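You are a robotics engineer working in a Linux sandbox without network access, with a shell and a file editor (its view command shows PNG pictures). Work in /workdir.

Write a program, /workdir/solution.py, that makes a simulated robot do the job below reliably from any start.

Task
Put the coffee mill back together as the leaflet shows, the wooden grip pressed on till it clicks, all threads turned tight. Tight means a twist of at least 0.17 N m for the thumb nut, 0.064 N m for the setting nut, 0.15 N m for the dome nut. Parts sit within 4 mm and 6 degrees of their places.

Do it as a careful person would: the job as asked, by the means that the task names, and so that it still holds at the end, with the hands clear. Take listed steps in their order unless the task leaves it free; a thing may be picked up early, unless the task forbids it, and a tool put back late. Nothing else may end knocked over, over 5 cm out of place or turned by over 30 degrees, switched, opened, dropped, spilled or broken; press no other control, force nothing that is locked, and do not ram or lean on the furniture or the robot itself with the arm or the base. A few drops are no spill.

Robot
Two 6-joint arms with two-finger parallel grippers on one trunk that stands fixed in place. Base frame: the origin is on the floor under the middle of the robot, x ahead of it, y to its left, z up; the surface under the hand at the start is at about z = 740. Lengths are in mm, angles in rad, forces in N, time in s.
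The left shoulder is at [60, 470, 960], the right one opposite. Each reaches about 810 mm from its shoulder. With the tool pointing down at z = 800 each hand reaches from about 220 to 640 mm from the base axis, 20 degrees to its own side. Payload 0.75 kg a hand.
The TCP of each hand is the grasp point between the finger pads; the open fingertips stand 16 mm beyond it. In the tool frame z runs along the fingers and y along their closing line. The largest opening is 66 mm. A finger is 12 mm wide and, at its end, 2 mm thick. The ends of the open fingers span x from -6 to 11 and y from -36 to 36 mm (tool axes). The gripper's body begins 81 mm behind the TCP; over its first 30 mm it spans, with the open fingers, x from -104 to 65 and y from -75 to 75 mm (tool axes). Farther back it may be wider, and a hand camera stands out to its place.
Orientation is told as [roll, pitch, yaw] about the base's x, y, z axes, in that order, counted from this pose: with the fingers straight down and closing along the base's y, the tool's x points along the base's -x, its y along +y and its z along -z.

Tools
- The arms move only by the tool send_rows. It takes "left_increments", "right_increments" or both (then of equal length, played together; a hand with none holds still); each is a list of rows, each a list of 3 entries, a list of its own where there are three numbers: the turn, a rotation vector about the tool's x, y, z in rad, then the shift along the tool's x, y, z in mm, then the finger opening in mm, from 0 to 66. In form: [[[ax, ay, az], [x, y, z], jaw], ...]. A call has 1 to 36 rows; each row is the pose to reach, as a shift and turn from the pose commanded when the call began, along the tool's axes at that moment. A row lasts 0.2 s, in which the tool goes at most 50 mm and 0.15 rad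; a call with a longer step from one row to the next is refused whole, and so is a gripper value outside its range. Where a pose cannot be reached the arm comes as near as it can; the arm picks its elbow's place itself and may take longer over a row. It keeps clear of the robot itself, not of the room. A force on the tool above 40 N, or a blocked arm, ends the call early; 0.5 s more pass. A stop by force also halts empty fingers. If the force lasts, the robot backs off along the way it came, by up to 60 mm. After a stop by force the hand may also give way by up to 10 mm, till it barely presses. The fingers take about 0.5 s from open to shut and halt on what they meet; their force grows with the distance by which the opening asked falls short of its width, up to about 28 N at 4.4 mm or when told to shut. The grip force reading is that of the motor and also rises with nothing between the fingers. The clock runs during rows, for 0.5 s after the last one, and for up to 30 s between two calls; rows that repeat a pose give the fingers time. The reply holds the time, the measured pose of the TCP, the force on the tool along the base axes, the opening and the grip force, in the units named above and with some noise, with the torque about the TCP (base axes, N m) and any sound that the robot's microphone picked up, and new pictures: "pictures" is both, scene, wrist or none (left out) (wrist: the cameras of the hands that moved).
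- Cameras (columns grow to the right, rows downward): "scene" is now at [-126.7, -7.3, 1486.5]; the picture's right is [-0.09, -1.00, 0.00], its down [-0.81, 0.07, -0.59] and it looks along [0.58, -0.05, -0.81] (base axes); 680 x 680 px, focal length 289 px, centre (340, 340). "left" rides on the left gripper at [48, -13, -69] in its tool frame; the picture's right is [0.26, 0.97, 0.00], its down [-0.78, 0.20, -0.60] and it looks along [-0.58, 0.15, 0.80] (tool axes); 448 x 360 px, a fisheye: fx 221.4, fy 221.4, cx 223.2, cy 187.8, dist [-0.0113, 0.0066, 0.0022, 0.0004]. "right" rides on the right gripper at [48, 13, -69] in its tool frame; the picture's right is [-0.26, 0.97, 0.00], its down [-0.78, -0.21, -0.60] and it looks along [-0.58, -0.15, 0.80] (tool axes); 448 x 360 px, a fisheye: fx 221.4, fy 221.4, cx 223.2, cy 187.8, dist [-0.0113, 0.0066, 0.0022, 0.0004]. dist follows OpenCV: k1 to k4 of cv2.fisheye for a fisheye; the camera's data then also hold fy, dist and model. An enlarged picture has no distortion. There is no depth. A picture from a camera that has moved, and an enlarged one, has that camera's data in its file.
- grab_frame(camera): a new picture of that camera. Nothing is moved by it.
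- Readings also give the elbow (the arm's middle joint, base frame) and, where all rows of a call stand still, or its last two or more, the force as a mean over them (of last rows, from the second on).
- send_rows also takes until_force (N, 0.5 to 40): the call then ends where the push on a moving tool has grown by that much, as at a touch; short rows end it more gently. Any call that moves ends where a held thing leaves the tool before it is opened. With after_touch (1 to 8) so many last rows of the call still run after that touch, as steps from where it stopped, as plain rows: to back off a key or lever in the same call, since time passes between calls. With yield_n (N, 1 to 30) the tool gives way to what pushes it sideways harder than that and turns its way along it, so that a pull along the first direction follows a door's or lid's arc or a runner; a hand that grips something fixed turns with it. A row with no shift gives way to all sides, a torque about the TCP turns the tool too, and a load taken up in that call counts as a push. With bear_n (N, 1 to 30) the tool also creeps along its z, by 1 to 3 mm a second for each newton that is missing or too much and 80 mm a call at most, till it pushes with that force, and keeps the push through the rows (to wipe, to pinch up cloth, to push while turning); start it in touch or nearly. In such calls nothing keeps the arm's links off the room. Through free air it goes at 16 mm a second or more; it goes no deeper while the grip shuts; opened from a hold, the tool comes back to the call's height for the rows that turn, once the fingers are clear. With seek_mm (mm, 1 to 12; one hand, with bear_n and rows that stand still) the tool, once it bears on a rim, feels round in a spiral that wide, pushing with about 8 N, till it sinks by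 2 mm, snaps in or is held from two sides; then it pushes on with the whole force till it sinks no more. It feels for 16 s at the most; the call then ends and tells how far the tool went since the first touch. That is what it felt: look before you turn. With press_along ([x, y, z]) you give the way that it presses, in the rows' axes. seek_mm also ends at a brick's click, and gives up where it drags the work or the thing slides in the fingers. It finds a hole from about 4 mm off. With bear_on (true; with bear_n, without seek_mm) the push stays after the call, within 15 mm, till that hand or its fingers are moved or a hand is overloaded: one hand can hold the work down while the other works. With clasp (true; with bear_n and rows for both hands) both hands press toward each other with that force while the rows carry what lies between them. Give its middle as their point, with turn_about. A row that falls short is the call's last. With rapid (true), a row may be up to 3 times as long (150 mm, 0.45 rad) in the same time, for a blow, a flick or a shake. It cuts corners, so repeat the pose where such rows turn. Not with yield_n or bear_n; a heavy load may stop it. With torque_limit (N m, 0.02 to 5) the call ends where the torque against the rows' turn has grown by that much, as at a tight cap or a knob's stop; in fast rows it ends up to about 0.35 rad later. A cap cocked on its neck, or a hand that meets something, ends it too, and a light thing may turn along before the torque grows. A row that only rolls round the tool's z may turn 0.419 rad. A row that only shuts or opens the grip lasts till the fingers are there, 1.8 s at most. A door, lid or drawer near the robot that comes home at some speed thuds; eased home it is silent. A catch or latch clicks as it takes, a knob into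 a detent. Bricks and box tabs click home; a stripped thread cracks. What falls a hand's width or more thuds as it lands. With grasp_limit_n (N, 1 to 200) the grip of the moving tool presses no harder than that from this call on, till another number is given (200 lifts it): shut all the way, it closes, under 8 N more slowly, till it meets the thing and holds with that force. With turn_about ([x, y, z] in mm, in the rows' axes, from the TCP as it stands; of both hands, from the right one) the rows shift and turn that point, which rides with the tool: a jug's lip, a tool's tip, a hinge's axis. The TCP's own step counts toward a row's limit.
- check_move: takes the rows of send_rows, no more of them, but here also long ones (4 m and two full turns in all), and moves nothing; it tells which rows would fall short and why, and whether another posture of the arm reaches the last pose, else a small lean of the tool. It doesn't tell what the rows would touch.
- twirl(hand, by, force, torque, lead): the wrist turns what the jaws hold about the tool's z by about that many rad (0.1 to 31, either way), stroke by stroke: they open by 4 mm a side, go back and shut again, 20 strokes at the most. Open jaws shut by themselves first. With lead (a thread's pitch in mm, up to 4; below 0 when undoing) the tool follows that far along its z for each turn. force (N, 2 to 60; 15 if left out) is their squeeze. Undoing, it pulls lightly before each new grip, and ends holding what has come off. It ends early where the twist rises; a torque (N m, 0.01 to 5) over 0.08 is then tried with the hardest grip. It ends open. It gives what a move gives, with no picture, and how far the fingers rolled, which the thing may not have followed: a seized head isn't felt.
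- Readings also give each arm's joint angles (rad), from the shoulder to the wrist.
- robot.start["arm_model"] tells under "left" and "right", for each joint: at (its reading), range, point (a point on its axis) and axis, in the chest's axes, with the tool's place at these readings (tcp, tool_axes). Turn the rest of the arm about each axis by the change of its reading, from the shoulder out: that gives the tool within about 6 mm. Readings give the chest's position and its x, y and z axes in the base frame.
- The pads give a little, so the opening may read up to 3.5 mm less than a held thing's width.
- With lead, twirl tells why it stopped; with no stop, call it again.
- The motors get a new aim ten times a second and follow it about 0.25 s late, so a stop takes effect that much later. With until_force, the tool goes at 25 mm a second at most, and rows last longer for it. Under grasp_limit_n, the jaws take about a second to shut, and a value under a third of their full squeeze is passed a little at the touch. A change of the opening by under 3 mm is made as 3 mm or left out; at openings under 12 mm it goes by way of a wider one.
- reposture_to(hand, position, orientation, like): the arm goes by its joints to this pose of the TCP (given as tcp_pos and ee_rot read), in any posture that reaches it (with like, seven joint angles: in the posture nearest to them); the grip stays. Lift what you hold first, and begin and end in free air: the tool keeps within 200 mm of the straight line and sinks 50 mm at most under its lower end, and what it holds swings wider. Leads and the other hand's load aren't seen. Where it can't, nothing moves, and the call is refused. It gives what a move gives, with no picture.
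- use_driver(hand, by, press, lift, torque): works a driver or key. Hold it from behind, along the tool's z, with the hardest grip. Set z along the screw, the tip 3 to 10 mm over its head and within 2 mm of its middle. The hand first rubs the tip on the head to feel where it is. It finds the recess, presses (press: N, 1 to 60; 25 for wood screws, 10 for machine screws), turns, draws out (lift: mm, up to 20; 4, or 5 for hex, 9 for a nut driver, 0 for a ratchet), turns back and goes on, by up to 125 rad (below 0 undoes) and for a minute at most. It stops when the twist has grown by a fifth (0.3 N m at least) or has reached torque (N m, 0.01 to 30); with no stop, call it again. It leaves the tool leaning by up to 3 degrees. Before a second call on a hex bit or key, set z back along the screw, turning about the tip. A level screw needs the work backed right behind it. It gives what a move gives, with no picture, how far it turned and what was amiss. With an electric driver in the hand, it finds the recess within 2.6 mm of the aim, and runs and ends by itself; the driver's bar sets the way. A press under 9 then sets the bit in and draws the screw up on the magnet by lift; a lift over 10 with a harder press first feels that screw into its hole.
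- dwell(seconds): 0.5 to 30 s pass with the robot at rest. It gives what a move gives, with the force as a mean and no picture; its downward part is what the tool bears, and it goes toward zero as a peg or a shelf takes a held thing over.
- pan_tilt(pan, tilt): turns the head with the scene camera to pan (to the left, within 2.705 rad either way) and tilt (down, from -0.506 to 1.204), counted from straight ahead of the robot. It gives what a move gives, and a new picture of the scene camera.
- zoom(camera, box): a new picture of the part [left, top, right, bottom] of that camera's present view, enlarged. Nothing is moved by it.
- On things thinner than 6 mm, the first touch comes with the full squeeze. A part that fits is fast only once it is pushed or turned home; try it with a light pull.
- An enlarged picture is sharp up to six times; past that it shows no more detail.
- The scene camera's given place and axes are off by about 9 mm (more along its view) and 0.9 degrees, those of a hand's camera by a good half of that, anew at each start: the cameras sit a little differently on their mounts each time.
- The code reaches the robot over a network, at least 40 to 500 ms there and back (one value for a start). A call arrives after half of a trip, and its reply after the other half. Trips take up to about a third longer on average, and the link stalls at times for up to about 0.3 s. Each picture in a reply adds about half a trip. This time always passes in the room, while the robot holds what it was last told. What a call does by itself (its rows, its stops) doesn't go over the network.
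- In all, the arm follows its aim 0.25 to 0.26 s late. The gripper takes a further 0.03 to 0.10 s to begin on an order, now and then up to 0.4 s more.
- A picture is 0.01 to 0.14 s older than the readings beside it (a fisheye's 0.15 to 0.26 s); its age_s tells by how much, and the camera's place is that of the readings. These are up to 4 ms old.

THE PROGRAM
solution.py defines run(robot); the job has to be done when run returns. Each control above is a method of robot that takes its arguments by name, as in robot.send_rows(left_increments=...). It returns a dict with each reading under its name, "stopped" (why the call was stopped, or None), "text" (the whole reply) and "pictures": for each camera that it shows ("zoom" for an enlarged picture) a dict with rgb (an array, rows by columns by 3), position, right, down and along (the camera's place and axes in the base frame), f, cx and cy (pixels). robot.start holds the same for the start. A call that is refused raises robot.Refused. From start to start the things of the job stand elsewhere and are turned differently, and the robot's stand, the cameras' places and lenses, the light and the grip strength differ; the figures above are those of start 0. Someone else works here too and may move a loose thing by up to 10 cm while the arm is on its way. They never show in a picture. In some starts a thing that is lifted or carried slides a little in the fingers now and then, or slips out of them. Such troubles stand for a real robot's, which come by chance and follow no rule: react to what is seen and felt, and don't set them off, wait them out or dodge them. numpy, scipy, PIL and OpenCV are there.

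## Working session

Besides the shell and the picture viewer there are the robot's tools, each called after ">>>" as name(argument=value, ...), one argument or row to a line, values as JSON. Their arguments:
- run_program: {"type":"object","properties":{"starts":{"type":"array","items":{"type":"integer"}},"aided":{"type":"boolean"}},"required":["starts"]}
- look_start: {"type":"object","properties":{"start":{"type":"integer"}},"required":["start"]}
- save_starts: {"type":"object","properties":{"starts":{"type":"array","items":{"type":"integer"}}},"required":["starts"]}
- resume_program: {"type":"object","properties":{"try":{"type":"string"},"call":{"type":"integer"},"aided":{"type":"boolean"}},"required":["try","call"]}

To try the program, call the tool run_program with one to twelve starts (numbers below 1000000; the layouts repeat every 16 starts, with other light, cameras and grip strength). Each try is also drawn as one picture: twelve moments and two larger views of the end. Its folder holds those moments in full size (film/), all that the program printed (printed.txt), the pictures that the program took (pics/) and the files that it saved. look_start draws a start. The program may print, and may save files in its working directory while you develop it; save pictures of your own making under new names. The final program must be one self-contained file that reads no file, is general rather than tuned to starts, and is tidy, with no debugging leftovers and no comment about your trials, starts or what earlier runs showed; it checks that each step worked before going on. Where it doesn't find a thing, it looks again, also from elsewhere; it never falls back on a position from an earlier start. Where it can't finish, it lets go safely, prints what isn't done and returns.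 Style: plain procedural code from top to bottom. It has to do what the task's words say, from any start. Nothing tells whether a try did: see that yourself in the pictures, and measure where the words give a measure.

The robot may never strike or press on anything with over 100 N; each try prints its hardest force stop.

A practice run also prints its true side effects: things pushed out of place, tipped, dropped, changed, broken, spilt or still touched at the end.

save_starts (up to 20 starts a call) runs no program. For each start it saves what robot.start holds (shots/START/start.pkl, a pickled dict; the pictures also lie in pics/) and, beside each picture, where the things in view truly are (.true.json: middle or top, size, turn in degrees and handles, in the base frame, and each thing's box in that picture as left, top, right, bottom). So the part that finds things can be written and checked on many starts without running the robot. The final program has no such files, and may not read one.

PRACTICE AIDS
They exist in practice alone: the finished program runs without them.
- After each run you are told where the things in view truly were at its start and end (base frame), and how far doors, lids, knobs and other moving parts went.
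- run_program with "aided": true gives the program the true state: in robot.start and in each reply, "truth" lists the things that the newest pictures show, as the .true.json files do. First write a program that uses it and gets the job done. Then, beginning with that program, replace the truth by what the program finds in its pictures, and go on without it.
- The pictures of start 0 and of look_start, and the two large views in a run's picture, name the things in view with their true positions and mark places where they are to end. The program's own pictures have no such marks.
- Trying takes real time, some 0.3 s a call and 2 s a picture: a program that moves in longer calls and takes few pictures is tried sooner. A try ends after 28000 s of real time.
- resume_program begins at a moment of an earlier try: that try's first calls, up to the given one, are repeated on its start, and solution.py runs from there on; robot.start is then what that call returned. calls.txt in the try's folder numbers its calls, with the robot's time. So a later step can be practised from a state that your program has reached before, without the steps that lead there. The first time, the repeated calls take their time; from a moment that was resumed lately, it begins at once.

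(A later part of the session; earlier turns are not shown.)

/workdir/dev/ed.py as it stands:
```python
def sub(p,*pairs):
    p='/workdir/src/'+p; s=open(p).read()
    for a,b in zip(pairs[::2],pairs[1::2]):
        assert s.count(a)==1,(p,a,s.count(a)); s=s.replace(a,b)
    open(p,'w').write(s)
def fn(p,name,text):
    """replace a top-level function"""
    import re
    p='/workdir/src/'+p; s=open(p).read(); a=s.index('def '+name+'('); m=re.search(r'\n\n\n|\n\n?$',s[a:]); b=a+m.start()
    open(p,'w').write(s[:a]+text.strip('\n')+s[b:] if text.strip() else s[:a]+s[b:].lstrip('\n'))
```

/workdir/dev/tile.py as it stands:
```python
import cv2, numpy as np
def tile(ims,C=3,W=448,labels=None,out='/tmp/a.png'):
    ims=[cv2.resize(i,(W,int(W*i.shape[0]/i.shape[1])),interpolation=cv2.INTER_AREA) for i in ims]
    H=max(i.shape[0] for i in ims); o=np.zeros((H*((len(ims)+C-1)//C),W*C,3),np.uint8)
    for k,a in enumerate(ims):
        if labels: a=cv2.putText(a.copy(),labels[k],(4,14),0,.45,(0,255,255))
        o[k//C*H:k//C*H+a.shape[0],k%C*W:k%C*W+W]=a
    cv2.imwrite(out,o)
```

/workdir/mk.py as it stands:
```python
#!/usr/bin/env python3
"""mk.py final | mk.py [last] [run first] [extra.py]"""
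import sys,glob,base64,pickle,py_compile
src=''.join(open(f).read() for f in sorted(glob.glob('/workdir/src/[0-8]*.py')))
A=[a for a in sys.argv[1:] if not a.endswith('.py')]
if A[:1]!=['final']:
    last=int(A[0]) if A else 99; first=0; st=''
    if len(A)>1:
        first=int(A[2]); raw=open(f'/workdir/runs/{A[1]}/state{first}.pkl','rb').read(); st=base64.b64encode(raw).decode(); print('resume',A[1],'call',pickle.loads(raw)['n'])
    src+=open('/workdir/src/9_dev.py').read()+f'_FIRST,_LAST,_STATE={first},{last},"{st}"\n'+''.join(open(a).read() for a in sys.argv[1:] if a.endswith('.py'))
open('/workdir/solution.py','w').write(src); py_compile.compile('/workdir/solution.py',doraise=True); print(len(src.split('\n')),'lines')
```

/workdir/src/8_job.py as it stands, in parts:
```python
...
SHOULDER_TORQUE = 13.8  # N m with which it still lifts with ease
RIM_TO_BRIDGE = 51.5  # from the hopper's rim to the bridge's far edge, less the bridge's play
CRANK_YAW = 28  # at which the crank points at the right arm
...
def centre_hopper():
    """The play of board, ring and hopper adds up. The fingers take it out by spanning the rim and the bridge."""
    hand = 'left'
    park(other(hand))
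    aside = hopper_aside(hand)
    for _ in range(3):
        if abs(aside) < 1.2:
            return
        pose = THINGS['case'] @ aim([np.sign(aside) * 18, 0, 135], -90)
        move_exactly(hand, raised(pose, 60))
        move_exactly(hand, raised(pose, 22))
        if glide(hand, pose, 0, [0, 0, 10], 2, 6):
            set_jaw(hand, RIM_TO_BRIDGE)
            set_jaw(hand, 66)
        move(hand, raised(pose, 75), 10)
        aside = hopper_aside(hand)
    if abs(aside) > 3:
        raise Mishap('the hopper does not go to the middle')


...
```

```bash
cd /workdir && python3 - <<'E'
exec(open('/workdir/dev/ed.py').read())
sub('8_job.py',"RIM_TO_BRIDGE = 51.5","RIM_TO_BRIDGE = 51.2","abs(aside) < 1.2","abs(aside) < 1.3")
E
grep -n "def hopper_aside" -A30 src/8_job.py; timeout 500 python3 dev/mock.py 0 2>&1 | tail -3 | cut -c1-200; ./mk.py final && awk 'length>120{print FILENAME": "FNR}' solution.py; cp -r src backup/src_o; cp solution.py backup/solution_final_o.py; grep -c "_wrap\|truth\|pickle" solution.py
```

```text
337:def hopper_aside(hand):
338-    """Looks from above how far the hopper sits off the mill's middle, across the bridge."""
339-    ARMS[hand]['jaw'] = 66
340-    travel(hand, THINGS['case'] @ aim([0, 0, 210], -90))
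341-    call('dwell', seconds=.5)
342-    locate_mill(hand_view(hand, middle_of('hopper'), 70), ['hopper'], grid(span(6, .4), span(6, .4), [0]))
343-    return (inv(THINGS['case']) @ THINGS['hopper'])[0, 3]
344-
345-
346-def centre_hopper():
347-    """The play of board, ring and hopper adds up. The fingers take it out by spanning the rim and the bridge."""
348-    hand = 'left'
349-    park(other(hand))
350-    aside = hopper_aside(hand)
351-    for _ in range(3):
352-        if abs(aside) < 1.3:
353-            return
354-        pose = THINGS['case'] @ aim([np.sign(aside) * 18, 0, 135], -90)
355-        move_exactly(hand, raised(pose, 60))
356-        move_exactly(hand, raised(pose, 22))
357-        if glide(hand, pose, 0, [0, 0, 10], 2, 6):
358-            set_jaw(hand, RIM_TO_BRIDGE)
359-            set_jaw(hand, 66)
360-        move(hand, raised(pose, 75), 10)
361-        aside = hopper_aside(hand)
362-    if abs(aside) > 3:
363-        raise Mishap('the hopper does not go to the middle')
364-
365-
366-def grip_narrowest(hand, name):
367-    """Takes a nut by its narrowest flats and in the middle of the pads, for only so do they pass on much torque."""
== 0 thumb:l:az-4/t-12>az-30/t-12@340,240,-45 case:r:az-1/t35>az-266/t35@262,48,94 board:l:az-18/t35>az-86/t35 tray:r:az15/t35>az-266/t35@265,-2,94 ring:r:az27/t-0>az49/t-0 spindle:r:az32/t12>az64/t12
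   sim 1335s calls 627 cpu 24
2251 lines
0
```

>>> run_program(
  starts=[312,313,314,315,316,317,318,319,320,321,322,323],
)

```text
start 312: the program ran to its end; ended at 2868 s after 1947 calls; force stops 0; side effects: none; picture: runs/081_start312/film.png
truly, at the start (base frame, mm): mill case middle [578.0, -54.0, 812.0], turned -97.0 degrees; grounds tray middle [472.0, 68.0, 757.0], turned -96.0 degrees; top board middle [646.0, 149.0, 754.0], turned -73.0 degrees; burr ring middle [573.0, -178.0, 752.0], turned -86.0 degrees; burr spindle middle [595.0, -263.0, 797.0], turned -79.0 degrees; red hopper middle [675.0, -202.0, 756.0], turned -89.0 degrees; iron bridge middle [497.0, -220.0, 753.0], turned -112.0 degrees; white spacer middle [472.0, 163.0, 746.0], turned -63.0 degrees; mill crank middle [448.0, -199.0, 761.0], turned -112.0 degrees; brass collar middle [589.0, -382.0, 744.0], turned -82.0 degrees; thumb nut middle [394.0, 150.0, 746.0], turned -121.0 degrees; thumb nut middle [433.0, 222.0, 746.0], turned -109.0 degrees; setting nut middle [610.0, 268.0, 745.0], turned -80.0 degrees; dome nut middle [419.0, -307.0, 749.0], turned -114.0 degrees; wooden grip middle [517.0, -325.0, 759.0], turned -93.0 degrees; bridge rest middle [472.0, -210.0, 745.0], turned -112.0 degrees
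truly, at the end (base frame, mm): mill case middle [250.0, 17.0, 812.0], turned -3.0 degrees; grounds tray middle [250.0, 4.0, 767.0], turned -3.0 degrees; top board middle [250.0, 17.0, 829.0], turned 177.0 degrees; burr ring middle [250.0, 17.0, 825.0], turned -24.0 degrees; burr spindle middle [250.0, 16.0, 867.0], turned -149.0 degrees; red hopper middle [251.0, 18.0, 849.0], turned -48.0 degrees; iron bridge middle [251.0, 17.0, 868.0], turned 176.0 degrees; white spacer middle [251.0, 17.0, 877.0], turned -107.0 degrees; mill crank middle [272.0, -16.0, 904.0], turned -57.0 degrees; brass collar middle [251.0, 17.0, 911.0], turned -56.0 degrees; thumb nut middle [200.0, 20.0, 877.0], turned -173.0 degrees; thumb nut middle [300.0, 15.0, 877.0], turned -149.0 degrees; setting nut middle [250.0, 16.0, 888.0], turned 149.0 degrees; dome nut middle [250.0, 16.0, 925.0], turned 140.0 degrees; wooden grip middle [294.0, -50.0, 919.0], turned -46.0 degrees; blue xylophone bar middle [445.0, 440.0, 745.0], turned -92.0 degrees
Setback: the fingers did not close on the tray as they should.
The mill is together.

start 313: the program ran to its end; ended at 3104 s after 1943 calls; force stops 0; side effects: none; picture: runs/081_start313/film.png
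truly, at the start (base frame, mm): mill case middle [648.0, -47.0, 812.0], turned -96.0 degrees; grounds tray middle [482.0, 36.0, 757.0], turned -108.0 degrees; top board middle [643.0, 123.0, 754.0], turned -80.0 degrees; burr ring middle [573.0, -170.0, 752.0], turned -111.0 degrees; burr spindle middle [566.0, -247.0, 797.0], turned -126.0 degrees; red hopper middle [679.0, -197.0, 756.0], turned -91.0 degrees; iron bridge middle [411.0, -118.0, 753.0], turned -78.0 degrees; white spacer middle [441.0, 122.0, 746.0], turned -88.0 degrees; mill crank middle [358.0, -128.0, 761.0], turned -78.0 degrees; brass collar middle [517.0, -272.0, 744.0], turned -97.0 degrees; thumb nut middle [371.0, 39.0, 746.0], turned -59.0 degrees; thumb nut middle [438.0, 173.0, 746.0], turned -93.0 degrees; setting nut middle [540.0, 234.0, 745.0], turned -55.0 degrees; dome nut middle [446.0, -229.0, 749.0], turned -98.0 degrees; wooden grip middle [543.0, -333.0, 759.0], turned -68.0 degrees; bridge rest middle [385.0, -123.0, 745.0], turned -78.0 degrees
truly, at the end (base frame, mm): mill case middle [246.0, 38.0, 812.0], turned 3.0 degrees; grounds tray middle [247.0, 25.0, 767.0], turned 2.0 degrees; top board middle [247.0, 38.0, 829.0], turned -178.0 degrees; burr ring middle [248.0, 37.0, 825.0], turned -140.0 degrees; burr spindle middle [248.0, 37.0, 867.0], turned -156.0 degrees; red hopper middle [249.0, 37.0, 849.0], turned 18.0 degrees; iron bridge middle [247.0, 37.0, 868.0], turned -178.0 degrees; white spacer middle [248.0, 37.0, 877.0], turned -118.0 degrees; mill crank middle [265.0, 2.0, 904.0], turned -65.0 degrees; brass collar middle [248.0, 38.0, 911.0], turned -124.0 degrees; thumb nut middle [296.0, 40.0, 877.0], turned -109.0 degrees; thumb nut middle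 [196.0, 36.0, 877.0], turned -134.0 degrees; setting nut middle [248.0, 37.0, 888.0], turned -178.0 degrees; dome nut middle [248.0, 37.0, 925.0], turned -175.0 degrees; wooden grip middle [282.0, -35.0, 919.0], turned -27.0 degrees; blue xylophone bar middle [445.0, 440.0, 745.0], turned -92.0 degrees
The mill is together.

start 314: the program ran to its end; ended at 3069 s after 2110 calls; force stops 0; side effects: none; picture: runs/081_start314/film.png
truly, at the start (base frame, mm): mill case middle [625.0, -56.0, 812.0], turned -96.0 degrees; grounds tray middle [400.0, -29.0, 757.0], turned -77.0 degrees; top board middle [680.0, 160.0, 754.0], turned -70.0 degrees; burr ring middle [573.0, -211.0, 752.0], turned -76.0 degrees; burr spindle middle [502.0, -219.0, 797.0], turned -106.0 degrees; red hopper middle [669.0, -239.0, 756.0], turned -92.0 degrees; iron bridge middle [422.0, -189.0, 753.0], turned -115.0 degrees; white spacer middle [483.0, 168.0, 746.0], turned -109.0 degrees; mill crank middle [374.0, -165.0, 761.0], turned -115.0 degrees; brass collar middle [482.0, -323.0, 744.0], turned -109.0 degrees; thumb nut middle [477.0, 92.0, 746.0], turned -67.0 degrees; thumb nut middle [466.0, 263.0, 746.0], turned -88.0 degrees; setting nut middle [533.0, 255.0, 745.0], turned -84.0 degrees; dome nut middle [605.0, -363.0, 749.0], turned -63.0 degrees; wooden grip middle [658.0, -339.0, 759.0], turned -89.0 degrees; bridge rest middle [398.0, -177.0, 745.0], turned -115.0 degrees
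truly, at the end (base frame, mm): mill case middle [247.0, 28.0, 812.0], turned 5.0 degrees; grounds tray middle [249.0, 15.0, 767.0], turned 6.0 degrees; top board middle [246.0, 28.0, 829.0], turned -174.0 degrees; burr ring middle [246.0, 27.0, 825.0], turned -177.0 degrees; burr spindle middle [246.0, 27.0, 867.0], turned -148.0 degrees; red hopper middle [245.0, 27.0, 849.0], turned -52.0 degrees; iron bridge middle [246.0, 28.0, 868.0], turned -175.0 degrees; white spacer middle [246.0, 28.0, 877.0], turned -141.0 degrees; mill crank middle [269.0, -5.0, 904.0], turned -56.0 degrees; brass collar middle [246.0, 28.0, 911.0], turned -167.0 degrees; thumb nut middle [297.0, 33.0, 877.0], turned -163.0 degrees; thumb nut middle [197.0, 24.0, 877.0], turned -151.0 degrees; setting nut middle [246.0, 27.0, 888.0], turned 149.0 degrees; dome nut middle [246.0, 27.0, 925.0], turned 100.0 degrees; wooden grip middle [292.0, -39.0, 919.0], turned -41.0 degrees; blue xylophone bar middle [445.0, 440.0, 745.0], turned -92.0 degrees
Setback: stopped in row 15 (right hand): the held thing left the tool; the commanded pose is now the measured one.
The mill is together.

start 315: the program ran to its end; ended at 2408 s after 1873 calls; force stops 0; side effects: none; picture: runs/081_start315/film.png
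truly, at the start (base frame, mm): mill case middle [617.0, -64.0, 812.0], turned -90.0 degrees; grounds tray middle [438.0, 64.0, 757.0], turned -65.0 degrees; top board middle [685.0, 107.0, 754.0], turned -120.0 degrees; burr ring middle [579.0, -222.0, 752.0], turned -75.0 degrees; burr spindle middle [517.0, -133.0, 797.0], turned -85.0 degrees; red hopper middle [682.0, -190.0, 756.0], turned -93.0 degrees; iron bridge middle [453.0, -163.0, 753.0], turned -67.0 degrees; white spacer middle [468.0, 162.0, 746.0], turned -106.0 degrees; mill crank middle [403.0, -184.0, 761.0], turned -67.0 degrees; brass collar middle [339.0, -269.0, 744.0], turned -102.0 degrees; thumb nut middle [509.0, 241.0, 746.0], turned -84.0 degrees; thumb nut middle [410.0, 191.0, 746.0], turned -87.0 degrees; setting nut middle [621.0, 253.0, 745.0], turned -110.0 degrees; dome nut middle [458.0, -271.0, 749.0], turned -57.0 degrees; wooden grip middle [636.0, -304.0, 759.0], turned -116.0 degrees; bridge rest middle [428.0, -174.0, 745.0], turned -67.0 degrees
truly, at the end (base frame, mm): mill case middle [285.0, 6.0, 812.0], turned 5.0 degrees; grounds tray middle [285.0, -7.0, 767.0], turned 5.0 degrees; top board middle [284.0, 5.0, 829.0], turned -174.0 degrees; burr ring middle [284.0, 6.0, 825.0], turned -57.0 degrees; burr spindle middle [285.0, 5.0, 867.0], turned -129.0 degrees; red hopper middle [284.0, 5.0, 849.0], turned -57.0 degrees; iron bridge middle [284.0, 5.0, 868.0], turned -175.0 degrees; white spacer middle [285.0, 5.0, 877.0], turned -144.0 degrees; mill crank middle [302.0, -30.0, 904.0], turned -64.0 degrees; brass collar middle [285.0, 6.0, 911.0], turned -151.0 degrees; thumb nut middle [235.0, 1.0, 877.0], turned -140.0 degrees; thumb nut middle [334.0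, 10.0, 877.0], turned -111.0 degrees; setting nut middle [285.0, 5.0, 888.0], turned 109.0 degrees; dome nut middle [285.0, 5.0, 925.0], turned -148.0 degrees; wooden grip middle [319.0, -67.0, 919.0], turned -61.0 degrees; blue xylophone bar middle [445.0, 440.0, 745.0], turned -92.0 degrees
The mill is together.

start 316: the program ran to its end; ended at 3022 s after 2001 calls; force stops 0; side effects: none; picture: runs/081_start316/film.png
truly, at the start (base frame, mm): mill case middle [645.0, -52.0, 812.0], turned -80.0 degrees; grounds tray middle [410.0, 35.0, 757.0], turned -56.0 degrees; top board middle [692.0, 123.0, 754.0], turned -82.0 degrees; burr ring middle [580.0, -210.0, 752.0], turned -63.0 degrees; burr spindle middle [542.0, -276.0, 797.0], turned -98.0 degrees; red hopper middle [678.0, -191.0, 756.0], turned -92.0 degrees; iron bridge middle [490.0, -160.0, 753.0], turned -95.0 degrees; white spacer middle [528.0, 121.0, 746.0], turned -86.0 degrees; mill crank middle [436.0, -154.0, 761.0], turned -95.0 degrees; brass collar middle [516.0, -356.0, 744.0], turned -99.0 degrees; thumb nut middle [561.0, 175.0, 746.0], turned -94.0 degrees; thumb nut middle [380.0, 164.0, 746.0], turned -91.0 degrees; setting nut middle [534.0, 273.0, 745.0], turned -93.0 degrees; dome nut middle [571.0, -349.0, 749.0], turned -95.0 degrees; wooden grip middle [619.0, -285.0, 759.0], turned -108.0 degrees; bridge rest middle [463.0, -157.0, 745.0], turned -95.0 degrees
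truly, at the end (base frame, mm): mill case middle [238.0, 57.0, 812.0], turned 0.0 degrees; grounds tray middle [239.0, 44.0, 767.0], turned 0.0 degrees; top board middle [237.0, 57.0, 829.0], turned -180.0 degrees; burr ring middle [238.0, 56.0, 825.0], turned 106.0 degrees; burr spindle middle [239.0, 56.0, 867.0], turned -152.0 degrees; red hopper middle [239.0, 56.0, 849.0], turned -49.0 degrees; iron bridge middle [239.0, 56.0, 868.0], turned -179.0 degrees; white spacer middle [239.0, 56.0, 877.0], turned -114.0 degrees; mill crank middle [258.0, 21.0, 904.0], turned -62.0 degrees; brass collar middle [239.0, 56.0, 911.0], turned -107.0 degrees; thumb nut middle [288.0, 57.0, 877.0], turned -85.0 degrees; thumb nut middle [188.0, 57.0, 877.0], turned -165.0 degrees; setting nut middle [239.0, 55.0, 888.0], turned 160.0 degrees; dome nut middle [239.0, 55.0, 925.0], turned -178.0 degrees; wooden grip middle [277.0, -15.0, 919.0], turned -62.0 degrees; blue xylophone bar middle [445.0, 440.0, 745.0], turned -92.0 degrees
The mill is together.

start 317: the program ran to its end; ended at 3427 s after 2092 calls; force stops 0; side effects: none; picture: runs/081_start317/film.png
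truly, at the start (base frame, mm): mill case middle [570.0, -51.0, 812.0], turned -103.0 degrees; grounds tray middle [519.0, 76.0, 757.0], turned -87.0 degrees; top board middle [687.0, 134.0, 754.0], turned -65.0 degrees; burr ring middle [566.0, -176.0, 752.0], turned -87.0 degrees; burr spindle middle [529.0, -248.0, 797.0], turned -77.0 degrees; red hopper middle [667.0, -223.0, 756.0], turned -71.0 degrees; iron bridge middle [420.0, -151.0, 753.0], turned -67.0 degrees; white spacer middle [557.0, 154.0, 746.0], turned -106.0 degrees; mill crank middle [370.0, -172.0, 761.0], turned -67.0 degrees; brass collar middle [543.0, -291.0, 744.0], turned -79.0 degrees; thumb nut middle [561.0, 226.0, 746.0], turned -62.0 degrees; thumb nut middle [379.0, 190.0, 746.0], turned -91.0 degrees; setting nut middle [506.0, 236.0, 745.0], turned -110.0 degrees; dome nut middle [587.0, -330.0, 749.0], turned -102.0 degrees; wooden grip middle [633.0, -323.0, 759.0], turned -83.0 degrees; bridge rest middle [395.0, -162.0, 745.0], turned -67.0 degrees
truly, at the end (base frame, mm): mill case middle [278.0, 2.0, 812.0], turned -2.0 degrees; grounds tray middle [277.0, -11.0, 767.0], turned -2.0 degrees; top board middle [278.0, 1.0, 829.0], turned 178.0 degrees; burr ring middle [278.0, 0.0, 825.0], turned -91.0 degrees; burr spindle middle [279.0, 1.0, 867.0], turned -134.0 degrees; red hopper middle [276.0, 0.0, 849.0], turned -34.0 degrees; iron bridge middle [278.0, 1.0, 868.0], turned 177.0 degrees; white spacer middle [279.0, 1.0, 877.0], turned -132.0 degrees; mill crank middle [295.0, -35.0, 904.0], turned -66.0 degrees; brass collar middle [279.0, 1.0, 911.0], turned -144.0 degrees; thumb nut middle [328.0, 0.0, 877.0], turned -120.0 degrees; thumb nut middle [228.0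, 4.0, 877.0], turned -146.0 degrees; setting nut middle [279.0, 0.0, 888.0], turned 118.0 degrees; dome nut middle [279.0, 0.0, 925.0], turned 164.0 degrees; wooden grip middle [311.0, -72.0, 918.0], turned -30.0 degrees; blue xylophone bar middle [445.0, 440.0, 745.0], turned -92.0 degrees
The mill is together.

start 318: the program ran to its end; ended at 2395 s after 1804 calls; force stops 0; side effects: none; picture: runs/081_start318/film.png
truly, at the start (base frame, mm): mill case middle [651.0, -39.0, 812.0], turned -86.0 degrees; grounds tray middle [498.0, 39.0, 757.0], turned -84.0 degrees; top board middle [696.0, 151.0, 754.0], turned -122.0 degrees; burr ring middle [572.0, -187.0, 752.0], turned -92.0 degrees; burr spindle middle [527.0, -268.0, 797.0], turned -115.0 degrees; red hopper middle [665.0, -230.0, 756.0], turned -104.0 degrees; iron bridge middle [500.0, -144.0, 753.0], turned -93.0 degrees; white spacer middle [388.0, 99.0, 746.0], turned -64.0 degrees; mill crank middle [446.0, -141.0, 761.0], turned -93.0 degrees; brass collar middle [465.0, -352.0, 744.0], turned -92.0 degrees; thumb nut middle [537.0, 115.0, 746.0], turned -123.0 degrees; thumb nut middle [461.0, 175.0, 746.0], turned -103.0 degrees; setting nut middle [531.0, 251.0, 745.0], turned -112.0 degrees; dome nut middle [578.0, -332.0, 749.0], turned -126.0 degrees; wooden grip middle [704.0, -348.0, 759.0], turned -76.0 degrees; red wound bobbin middle [390.0, -810.0, 746.0], turned -90.0 degrees
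truly, at the end (base frame, mm): mill case middle [277.0, 3.0, 812.0], turned -3.0 degrees; grounds tray middle [276.0, -10.0, 767.0], turned -3.0 degrees; top board middle [276.0, 3.0, 829.0], turned 177.0 degrees; burr ring middle [276.0, 3.0, 825.0], turned -94.0 degrees; burr spindle middle [277.0, 2.0, 867.0], turned 122.0 degrees; red hopper middle [275.0, 4.0, 849.0], turned -67.0 degrees; iron bridge middle [276.0, 2.0, 868.0], turned 177.0 degrees; white spacer middle [277.0, 2.0, 877.0], turned 49.0 degrees; mill crank middle [298.0, -30.0, 904.0], turned -57.0 degrees; brass collar middle [277.0, 3.0, 911.0], turned -101.0 degrees; thumb nut middle [327.0, 0.0, 877.0], turned -152.0 degrees; thumb nut middle [227.0, 5.0, 877.0], turned -173.0 degrees; setting nut middle [277.0, 2.0, 888.0], turned 63.0 degrees; dome nut middle [277.0, 2.0, 925.0], turned 151.0 degrees; wooden grip middle [320.0, -65.0, 919.0], turned -16.0 degrees; blue xylophone bar middle [445.0, 440.0, 745.0], turned -92.0 degrees
The mill is together.

start 319: the program ran to its end; ended at 2962 s after 1987 calls; force stops 0; side effects: none; picture: runs/081_start319/film.png
truly, at the start (base frame, mm): mill case middle [617.0, -62.0, 812.0], turned -82.0 degrees; grounds tray middle [442.0, 9.0, 757.0], turned -113.0 degrees; top board middle [687.0, 150.0, 754.0], turned -61.0 degrees; burr ring middle [575.0, -175.0, 752.0], turned -90.0 degrees; burr spindle middle [554.0, -241.0, 797.0], turned -116.0 degrees; red hopper middle [670.0, -235.0, 756.0], turned -88.0 degrees; iron bridge middle [453.0, -232.0, 753.0], turned -103.0 degrees; white spacer middle [485.0, 194.0, 746.0], turned -97.0 degrees; mill crank middle [400.0, -219.0, 761.0], turned -103.0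 degrees; brass collar middle [347.0, -253.0, 744.0], turned -97.0 degrees; thumb nut middle [364.0, 103.0, 746.0], turned -90.0 degrees; thumb nut middle [399.0, 149.0, 746.0], turned -72.0 degrees; setting nut middle [542.0, 208.0, 745.0], turned -64.0 degrees; dome nut middle [514.0, -297.0, 749.0], turned -80.0 degrees; wooden grip middle [686.0, -319.0, 759.0], turned -93.0 degrees; bridge rest middle [426.0, -226.0, 745.0], turned -103.0 degrees
truly, at the end (base frame, mm): mill case middle [252.0, 16.0, 812.0], turned 5.0 degrees; grounds tray middle [254.0, 3.0, 767.0], turned 5.0 degrees; top board middle [253.0, 16.0, 829.0], turned -175.0 degrees; burr ring middle [253.0, 16.0, 825.0], turned 168.0 degrees; burr spindle middle [253.0, 15.0, 867.0], turned 178.0 degrees; red hopper middle [254.0, 17.0, 849.0], turned -50.0 degrees; iron bridge middle [253.0, 16.0, 868.0], turned -175.0 degrees; white spacer middle [253.0, 16.0, 877.0], turned -152.0 degrees; mill crank middle [263.0, -22.0, 904.0], turned -75.0 degrees; brass collar middle [252.0, 16.0, 911.0], turned -132.0 degrees; thumb nut middle [202.0, 12.0, 877.0], turned -5.0 degrees; thumb nut middle [302.0, 21.0, 877.0], turned -81.0 degrees; setting nut middle [253.0, 15.0, 888.0], turned -164.0 degrees; dome nut middle [253.0, 15.0, 925.0], turned 158.0 degrees; wooden grip middle [273.0, -62.0, 919.0], turned -31.0 degrees; blue xylophone bar middle [445.0, 440.0, 745.0], turned -92.0 degrees
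The mill is together.

start 320: the program ran to its end; ended at 3235 s after 2037 calls; force stops 0; side effects: none; picture: runs/081_start320/film.png
truly, at the start (base frame, mm): mill case middle [587.0, -48.0, 812.0], turned -91.0 degrees; grounds tray middle [486.0, 79.0, 757.0], turned -75.0 degrees; top board middle [671.0, 154.0, 754.0], turned -108.0 degrees; burr ring middle [544.0, -182.0, 752.0], turned -63.0 degrees; burr spindle middle [472.0, -231.0, 797.0], turned -118.0 degrees; red hopper middle [645.0, -235.0, 756.0], turned -97.0 degrees; iron bridge middle [391.0, -112.0, 753.0], turned -98.0 degrees; white spacer middle [524.0, 191.0, 746.0], turned -58.0 degrees; mill crank middle [338.0, -104.0, 761.0], turned -98.0 degrees; brass collar middle [510.0, -338.0, 744.0], turned -81.0 degrees; thumb nut middle [385.0, 69.0, 746.0], turned -109.0 degrees; thumb nut middle [412.0, 189.0, 746.0], turned -99.0 degrees; setting nut middle [578.0, 271.0, 745.0], turned -91.0 degrees; dome nut middle [566.0, -308.0, 749.0], turned -69.0 degrees; wooden grip middle [619.0, -355.0, 759.0], turned -96.0 degrees; bridge rest middle [364.0, -108.0, 745.0], turned -98.0 degrees
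truly, at the end (base frame, mm): mill case middle [251.0, 50.0, 812.0], turned 8.0 degrees; grounds tray middle [252.0, 37.0, 767.0], turned 8.0 degrees; top board middle [250.0, 50.0, 829.0], turned -172.0 degrees; burr ring middle [250.0, 50.0, 825.0], turned 95.0 degrees; burr spindle middle [250.0, 50.0, 867.0], turned 53.0 degrees; red hopper middle [249.0, 50.0, 849.0], turned 18.0 degrees; iron bridge middle [250.0, 49.0, 868.0], turned -172.0 degrees; white spacer middle [250.0, 50.0, 877.0], turned -98.0 degrees; mill crank middle [267.0, 14.0, 904.0], turned -65.0 degrees; brass collar middle [251.0, 50.0, 911.0], turned -110.0 degrees; thumb nut middle [201.0, 43.0, 877.0], turned 128.0 degrees; thumb nut middle [300.0, 57.0, 877.0], turned -139.0 degrees; setting nut middle [250.0, 50.0, 888.0], turned 0.0 degrees; dome nut middle [251.0, 50.0, 925.0], turned -143.0 degrees; wooden grip middle [285.0, -23.0, 919.0], turned -41.0 degrees; blue xylophone bar middle [445.0, 440.0, 745.0], turned -92.0 degrees
Setback: stopped in row 8 (left hand): the held thing left the tool; the commanded pose is now the measured one.
The mill is together.

start 321: the program ran to its end; ended at 3333 s after 2223 calls; force stops 0; side effects: none; picture: runs/081_start321/film.png
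truly, at the start (base frame, mm): mill case middle [631.0, -57.0, 812.0], turned -97.0 degrees; grounds tray middle [433.0, 23.0, 757.0], turned -96.0 degrees; top board middle [701.0, 142.0, 754.0], turned -65.0 degrees; burr ring middle [531.0, -198.0, 752.0], turned -88.0 degrees; burr spindle middle [490.0, -138.0, 797.0], turned -92.0 degrees; red hopper middle [648.0, -216.0, 756.0], turned -101.0 degrees; iron bridge middle [417.0, -140.0, 753.0], turned -99.0 degrees; white spacer middle [492.0, 95.0, 746.0], turned -60.0 degrees; mill crank middle [364.0, -131.0, 761.0], turned -99.0 degrees; brass collar middle [462.0, -250.0, 744.0], turned -98.0 degrees; thumb nut middle [400.0, 142.0, 746.0], turned -90.0 degrees; thumb nut middle [506.0, 246.0, 746.0], turned -57.0 degrees; setting nut middle [610.0, 271.0, 745.0], turned -105.0 degrees; dome nut middle [552.0, -293.0, 749.0], turned -67.0 degrees; wooden grip middle [643.0, -316.0, 759.0], turned -92.0 degrees; bridge rest middle [391.0, -136.0, 745.0], turned -99.0 degrees
truly, at the end (base frame, mm): mill case middle [254.0, 11.0, 812.0], turned 6.0 degrees; grounds tray middle [255.0, -2.0, 767.0], turned 6.0 degrees; top board middle [254.0, 11.0, 829.0], turned 6.0 degrees; burr ring middle [254.0, 10.0, 825.0], turned -130.0 degrees; burr spindle middle [255.0, 11.0, 867.0], turned 156.0 degrees; red hopper middle [254.0, 11.0, 849.0], turned -63.0 degrees; iron bridge middle [254.0, 10.0, 868.0], turned -174.0 degrees; white spacer middle [254.0, 10.0, 877.0], turned -106.0 degrees; mill crank middle [278.0, -21.0, 904.0], turned -54.0 degrees; brass collar middle [255.0, 11.0, 911.0], turned -126.0 degrees; thumb nut middle [304.0, 16.0, 877.0], turned -112.0 degrees; thumb nut middle [204.0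, 6.0, 877.0], turned -94.0 degrees; setting nut middle [255.0, 11.0, 888.0], turned 54.0 degrees; dome nut middle [255.0, 11.0, 925.0], turned -166.0 degrees; wooden grip middle [302.0, -54.0, 919.0], turned -72.0 degrees; blue xylophone bar middle [445.0, 440.0, 745.0], turned -92.0 degrees
The mill is together.

start 322: the program ran to its end; ended at 2584 s after 2079 calls; force stops 0; side effects: none; picture: runs/081_start322/film.png
truly, at the start (base frame, mm): mill case middle [613.0, -54.0, 812.0], turned -96.0 degrees; grounds tray middle [397.0, 10.0, 757.0], turned -90.0 degrees; top board middle [652.0, 161.0, 754.0], turned -74.0 degrees; burr ring middle [575.0, -182.0, 752.0], turned -120.0 degrees; burr spindle middle [554.0, -264.0, 797.0], turned -82.0 degrees; red hopper middle [676.0, -207.0, 756.0], turned -84.0 degrees; iron bridge middle [498.0, -115.0, 753.0], turned -96.0 degrees; white spacer middle [551.0, 168.0, 746.0], turned -92.0 degrees; mill crank middle [444.0, -109.0, 761.0], turned -96.0 degrees; brass collar middle [466.0, -366.0, 744.0], turned -89.0 degrees; thumb nut middle [426.0, 77.0, 746.0], turned -59.0 degrees; thumb nut middle [331.0, 108.0, 746.0], turned -122.0 degrees; setting nut middle [552.0, 274.0, 745.0], turned -106.0 degrees; dome nut middle [445.0, -201.0, 749.0], turned -108.0 degrees; wooden grip middle [578.0, -352.0, 759.0], turned -110.0 degrees; bridge rest middle [471.0, -112.0, 745.0], turned -96.0 degrees
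truly, at the end (base frame, mm): mill case middle [257.0, 14.0, 812.0], turned -1.0 degrees; grounds tray middle [256.0, 1.0, 767.0], turned -1.0 degrees; top board middle [257.0, 13.0, 829.0], turned 179.0 degrees; burr ring middle [257.0, 12.0, 825.0], turned -136.0 degrees; burr spindle middle [257.0, 12.0, 867.0], turned -138.0 degrees; red hopper middle [256.0, 14.0, 849.0], turned 7.0 degrees; iron bridge middle [256.0, 13.0, 868.0], turned 179.0 degrees; white spacer middle [257.0, 12.0, 877.0], turned -129.0 degrees; mill crank middle [273.0, -24.0, 904.0], turned -66.0 degrees; brass collar middle [256.0, 12.0, 911.0], turned -126.0 degrees; thumb nut middle [207.0, 15.0, 877.0], turned -108.0 degrees; thumb nut middle [307.0, 13.0, 877.0], turned -115.0 degrees; setting nut middle [257.0, 12.0, 888.0], turned 86.0 degrees; dome nut middle [257.0, 12.0, 925.0], turned 134.0 degrees; wooden grip middle [289.0, -61.0, 918.0], turned -57.0 degrees; blue xylophone bar middle [445.0, 440.0, 745.0], turned -92.0 degrees
The mill is together.

start 323: the program ran to its end; ended at 2743 s after 1964 calls; force stops 0; side effects: none; picture: runs/081_start323/film.png
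truly, at the start (base frame, mm): mill case middle [645.0, -57.0, 812.0], turned -100.0 degrees; grounds tray middle [484.0, 92.0, 757.0], turned -81.0 degrees; top board middle [660.0, 106.0, 754.0], turned -85.0 degrees; burr ring middle [574.0, -188.0, 752.0], turned -89.0 degrees; burr spindle middle [578.0, -248.0, 797.0], turned -74.0 degrees; red hopper middle [672.0, -226.0, 756.0], turned -94.0 degrees; iron bridge middle [492.0, -148.0, 753.0], turned -62.0 degrees; white spacer middle [524.0, 161.0, 746.0], turned -100.0 degrees; mill crank middle [444.0, -173.0, 761.0], turned -62.0 degrees; brass collar middle [414.0, -328.0, 744.0], turned -66.0 degrees; thumb nut middle [588.0, 244.0, 746.0], turned -98.0 degrees; thumb nut middle [429.0, 261.0, 746.0], turned -58.0 degrees; setting nut middle [526.0, 249.0, 745.0], turned -71.0 degrees; dome nut middle [568.0, -348.0, 749.0], turned -77.0 degrees; wooden grip middle [577.0, -298.0, 759.0], turned -69.0 degrees; bridge rest middle [468.0, -161.0, 745.0], turned -62.0 degrees
truly, at the end (base frame, mm): mill case middle [280.0, 1.0, 812.0], turned 4.0 degrees; grounds tray middle [280.0, -12.0, 767.0], turned 4.0 degrees; top board middle [280.0, 1.0, 829.0], turned -176.0 degrees; burr ring middle [280.0, 2.0, 825.0], turned -11.0 degrees; burr spindle middle [280.0, 1.0, 867.0], turned -87.0 degrees; red hopper middle [280.0, 1.0, 849.0], turned -32.0 degrees; iron bridge middle [280.0, 1.0, 868.0], turned 4.0 degrees; white spacer middle [281.0, 1.0, 877.0], turned -152.0 degrees; mill crank middle [303.0, -31.0, 904.0], turned -54.0 degrees; brass collar middle [281.0, 1.0, 911.0], turned -178.0 degrees; thumb nut middle [230.0, -3.0, 877.0], turned -171.0 degrees; thumb nut middle [330.0, 4.0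, 877.0], turned -115.0 degrees; setting nut middle [280.0, 1.0, 888.0], turned -143.0 degrees; dome nut middle [281.0, 1.0, 925.0], turned 145.0 degrees; wooden grip middle [327.0, -64.0, 919.0], turned -33.0 degrees; blue xylophone bar middle [445.0, 440.0, 745.0], turned -92.0 degrees
Setback: stopped in row 11 (right hand): the held thing left the tool; the commanded pose is now the measured one.
The mill is together.
```

```bash
cd /workdir && cmp solution.py runs/081_start312/solution.py && cmp solution.py backup/solution_final_o.py && echo "solution.py is the tried file"
cat > /tmp/m.py <<'E'
import numpy as np
D={
312:[(250,17,-3),(250,4),(250,17),(250,17),(250,16),(251,18),(251,17),(251,17),(251,17),(200,20),(300,15),(250,16),(250,16),(294,-50)],
313:[(246,38,3),(247,25),(247,38),(248,37),(248,37),(249,37),(247,37),(248,37),(248,38),(196,36),(296,40),(248,37),(248,37),(282,-35)],
314:[(247,28,5),(249,15),(246,28),(246,27),(246,27),(245,27),(246,28),(246,28),(246,28),(197,24),(297,33),(246,27),(246,27),(292,-39)],
315:[(285,6,5),(285,-7),(284,5),(284,6),(285,5),(284,5),(284,5),(285,5),(285,6),(235,1),(334,10),(285,5),(285,5),(319,-67)],
316:[(238,57,0),(239,44),(237,57),(238,56),(239,56),(239,56),(239,56),(239,56),(239,56),(188,57),(288,57),(239,55),(239,55),(277,-15)],
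317:[(278,2,-2),(277,-11),(278,1),(278,0),(279,1),(276,0),(278,1),(279,1),(279,1),(228,4),(328,0),(279,0),(279,0),(311,-72)],
318:[(277,3,-3),(276,-10),(276,3),(276,3),(277,2),(275,4),(276,2),(277,2),(277,3),(227,5),(327,0),(277,2),(277,2),(320,-65)],
319:[(252,16,5),(254,3),(253,16),(253,16),(253,15),(254,17),(253,16),(253,16),(252,16),(202,12),(302,21),(253,15),(253,15),(273,-62)],
320:[(251,50,8),(252,37),(250,50),(250,50),(250,50),(249,50),(250,49),(250,50),(251,50),(201,43),(300,57),(250,50),(251,50),(285,-23)],
321:[(254,11,6),(255,-2),(254,11),(254,10),(255,11),(254,11),(254,10),(254,10),(255,11),(204,6),(304,16),(255,11),(255,11),(302,-54)],
322:[(257,14,-1),(256,1),(257,13),(257,12),(257,12),(256,14),(256,13),(257,12),(256,12),(207,15),(307,13),(257,12),(257,12),(289,-61)],
323:[(280,1,4),(280,-12),(280,1),(280,2),(280,1),(280,1),(280,1),(281,1),(281,1),(230,-3),(330,4),(280,1),(281,1),(327,-64)]}
N='tray board ring spindle hopper bridge spacer collar thumbA thumbB setting dome grip'.split()
S={'tray':(0,-12.5),'thumbA':(-50,0),'thumbB':(50,0)}
for s,v in D.items():
    c=np.array(v[0][:2],float); a=np.radians(v[0][2]); R=np.array([[np.cos(a),np.sin(a)],[-np.sin(a),np.cos(a)]])
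    rel={n:R@(np.array(p)-c) for n,p in zip(N,v[1:])}
    off={n:np.linalg.norm(rel[n]-S.get(n,(0,0))) for n in N[:-1]}; w=max(off,key=off.get)
    print(s,'worst',w,round(off[w],1),'hopper',round(off['hopper'],1),'grip radius',round(np.linalg.norm(rel['grip']-rel['dome']),1))
E
python3 /tmp/m.py; python3 - <<'E'
import glob,os,cv2
exec(open('/workdir/dev/tile.py').read())
ims,lab=[],[]
for s in range(312,324):
    f=sorted(glob.glob(f'/workdir/runs/081_start{s}/pics/*.png'),key=lambda p:int(os.path.basename(p).split('_')[0]))[-1]
    ims.append(cv2.imread(f)); lab.append(f'{s} {os.path.basename(f)}')
tile(ims,4,340,lab)
E
grep -n -E "^(import|from) |open\(|print\(" solution.py
```

```text
solution.py is the tried file
312 worst hopper 1.4 hopper 1.4 grip radius 79.3
313 worst hopper 3.2 hopper 3.2 grip radius 79.6
314 worst hopper 2.2 hopper 2.2 grip radius 80.4
315 worst board 1.4 hopper 1.4 grip radius 79.6
316 worst setting 2.2 hopper 1.4 grip radius 79.6
317 worst hopper 2.8 hopper 2.8 grip radius 78.8
318 worst hopper 2.2 hopper 2.2 grip radius 79.6
319 worst hopper 2.2 hopper 2.2 grip radius 79.6
320 worst hopper 2.0 hopper 2.0 grip radius 80.5
321 worst ring 1.0 hopper 0.0 grip radius 80.2
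322 worst collar 2.2 hopper 1.0 grip radius 79.7
323 worst tray 1.0 hopper 0.0 grip radius 79.6
6:import cv2
7:import numpy as np
8:from numpy.linalg import inv, norm
9:from scipy import sparse
10:from scipy.optimize import least_squares
11:from scipy.spatial import ConvexHull, cKDTree
12:from scipy.spatial.transform import Rotation
705:        print(f'Setback: {mishap}.')
1844:        print(f'Setback: {mishap}.')
2248:            print('Not done: ' + ', '.join(title for title, *_ in STEPS[number:]) + '.')
2250:    print('The mill is together.')
```

View /tmp/a.png

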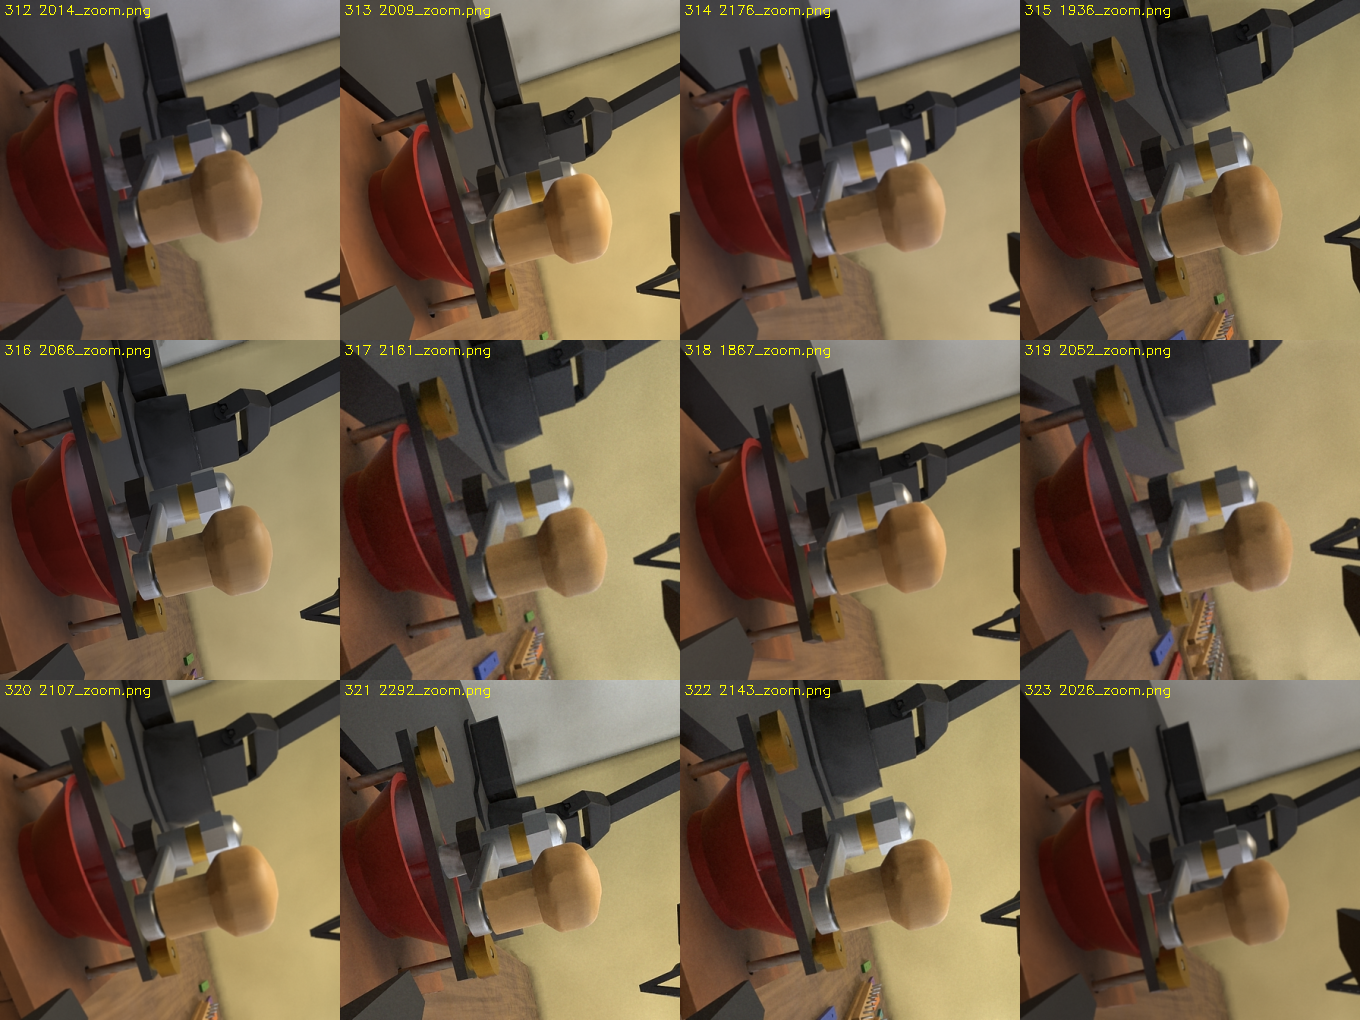

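View /workdir/runs/081_start320/film.png

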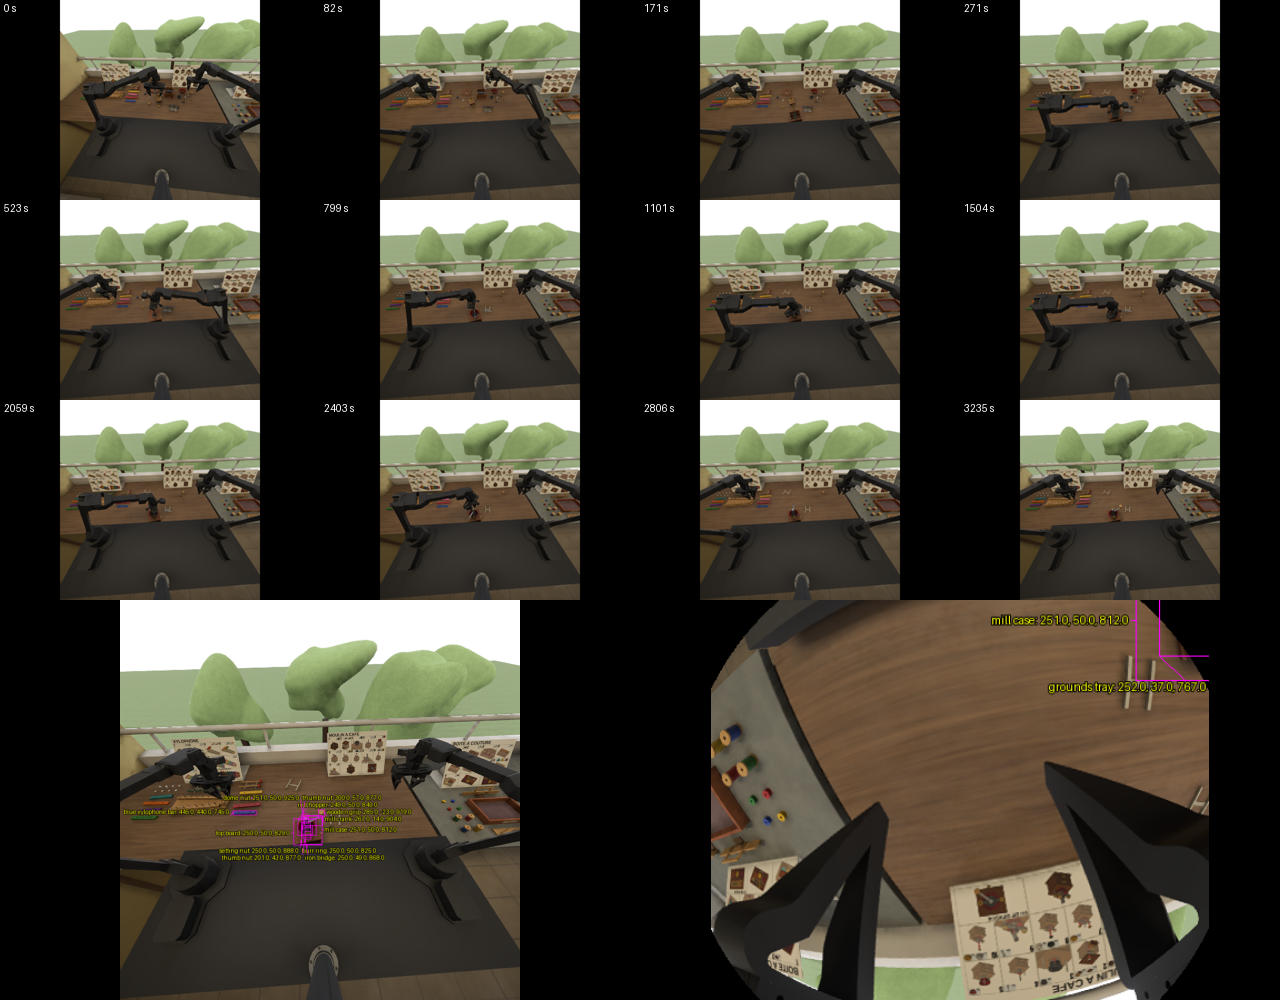

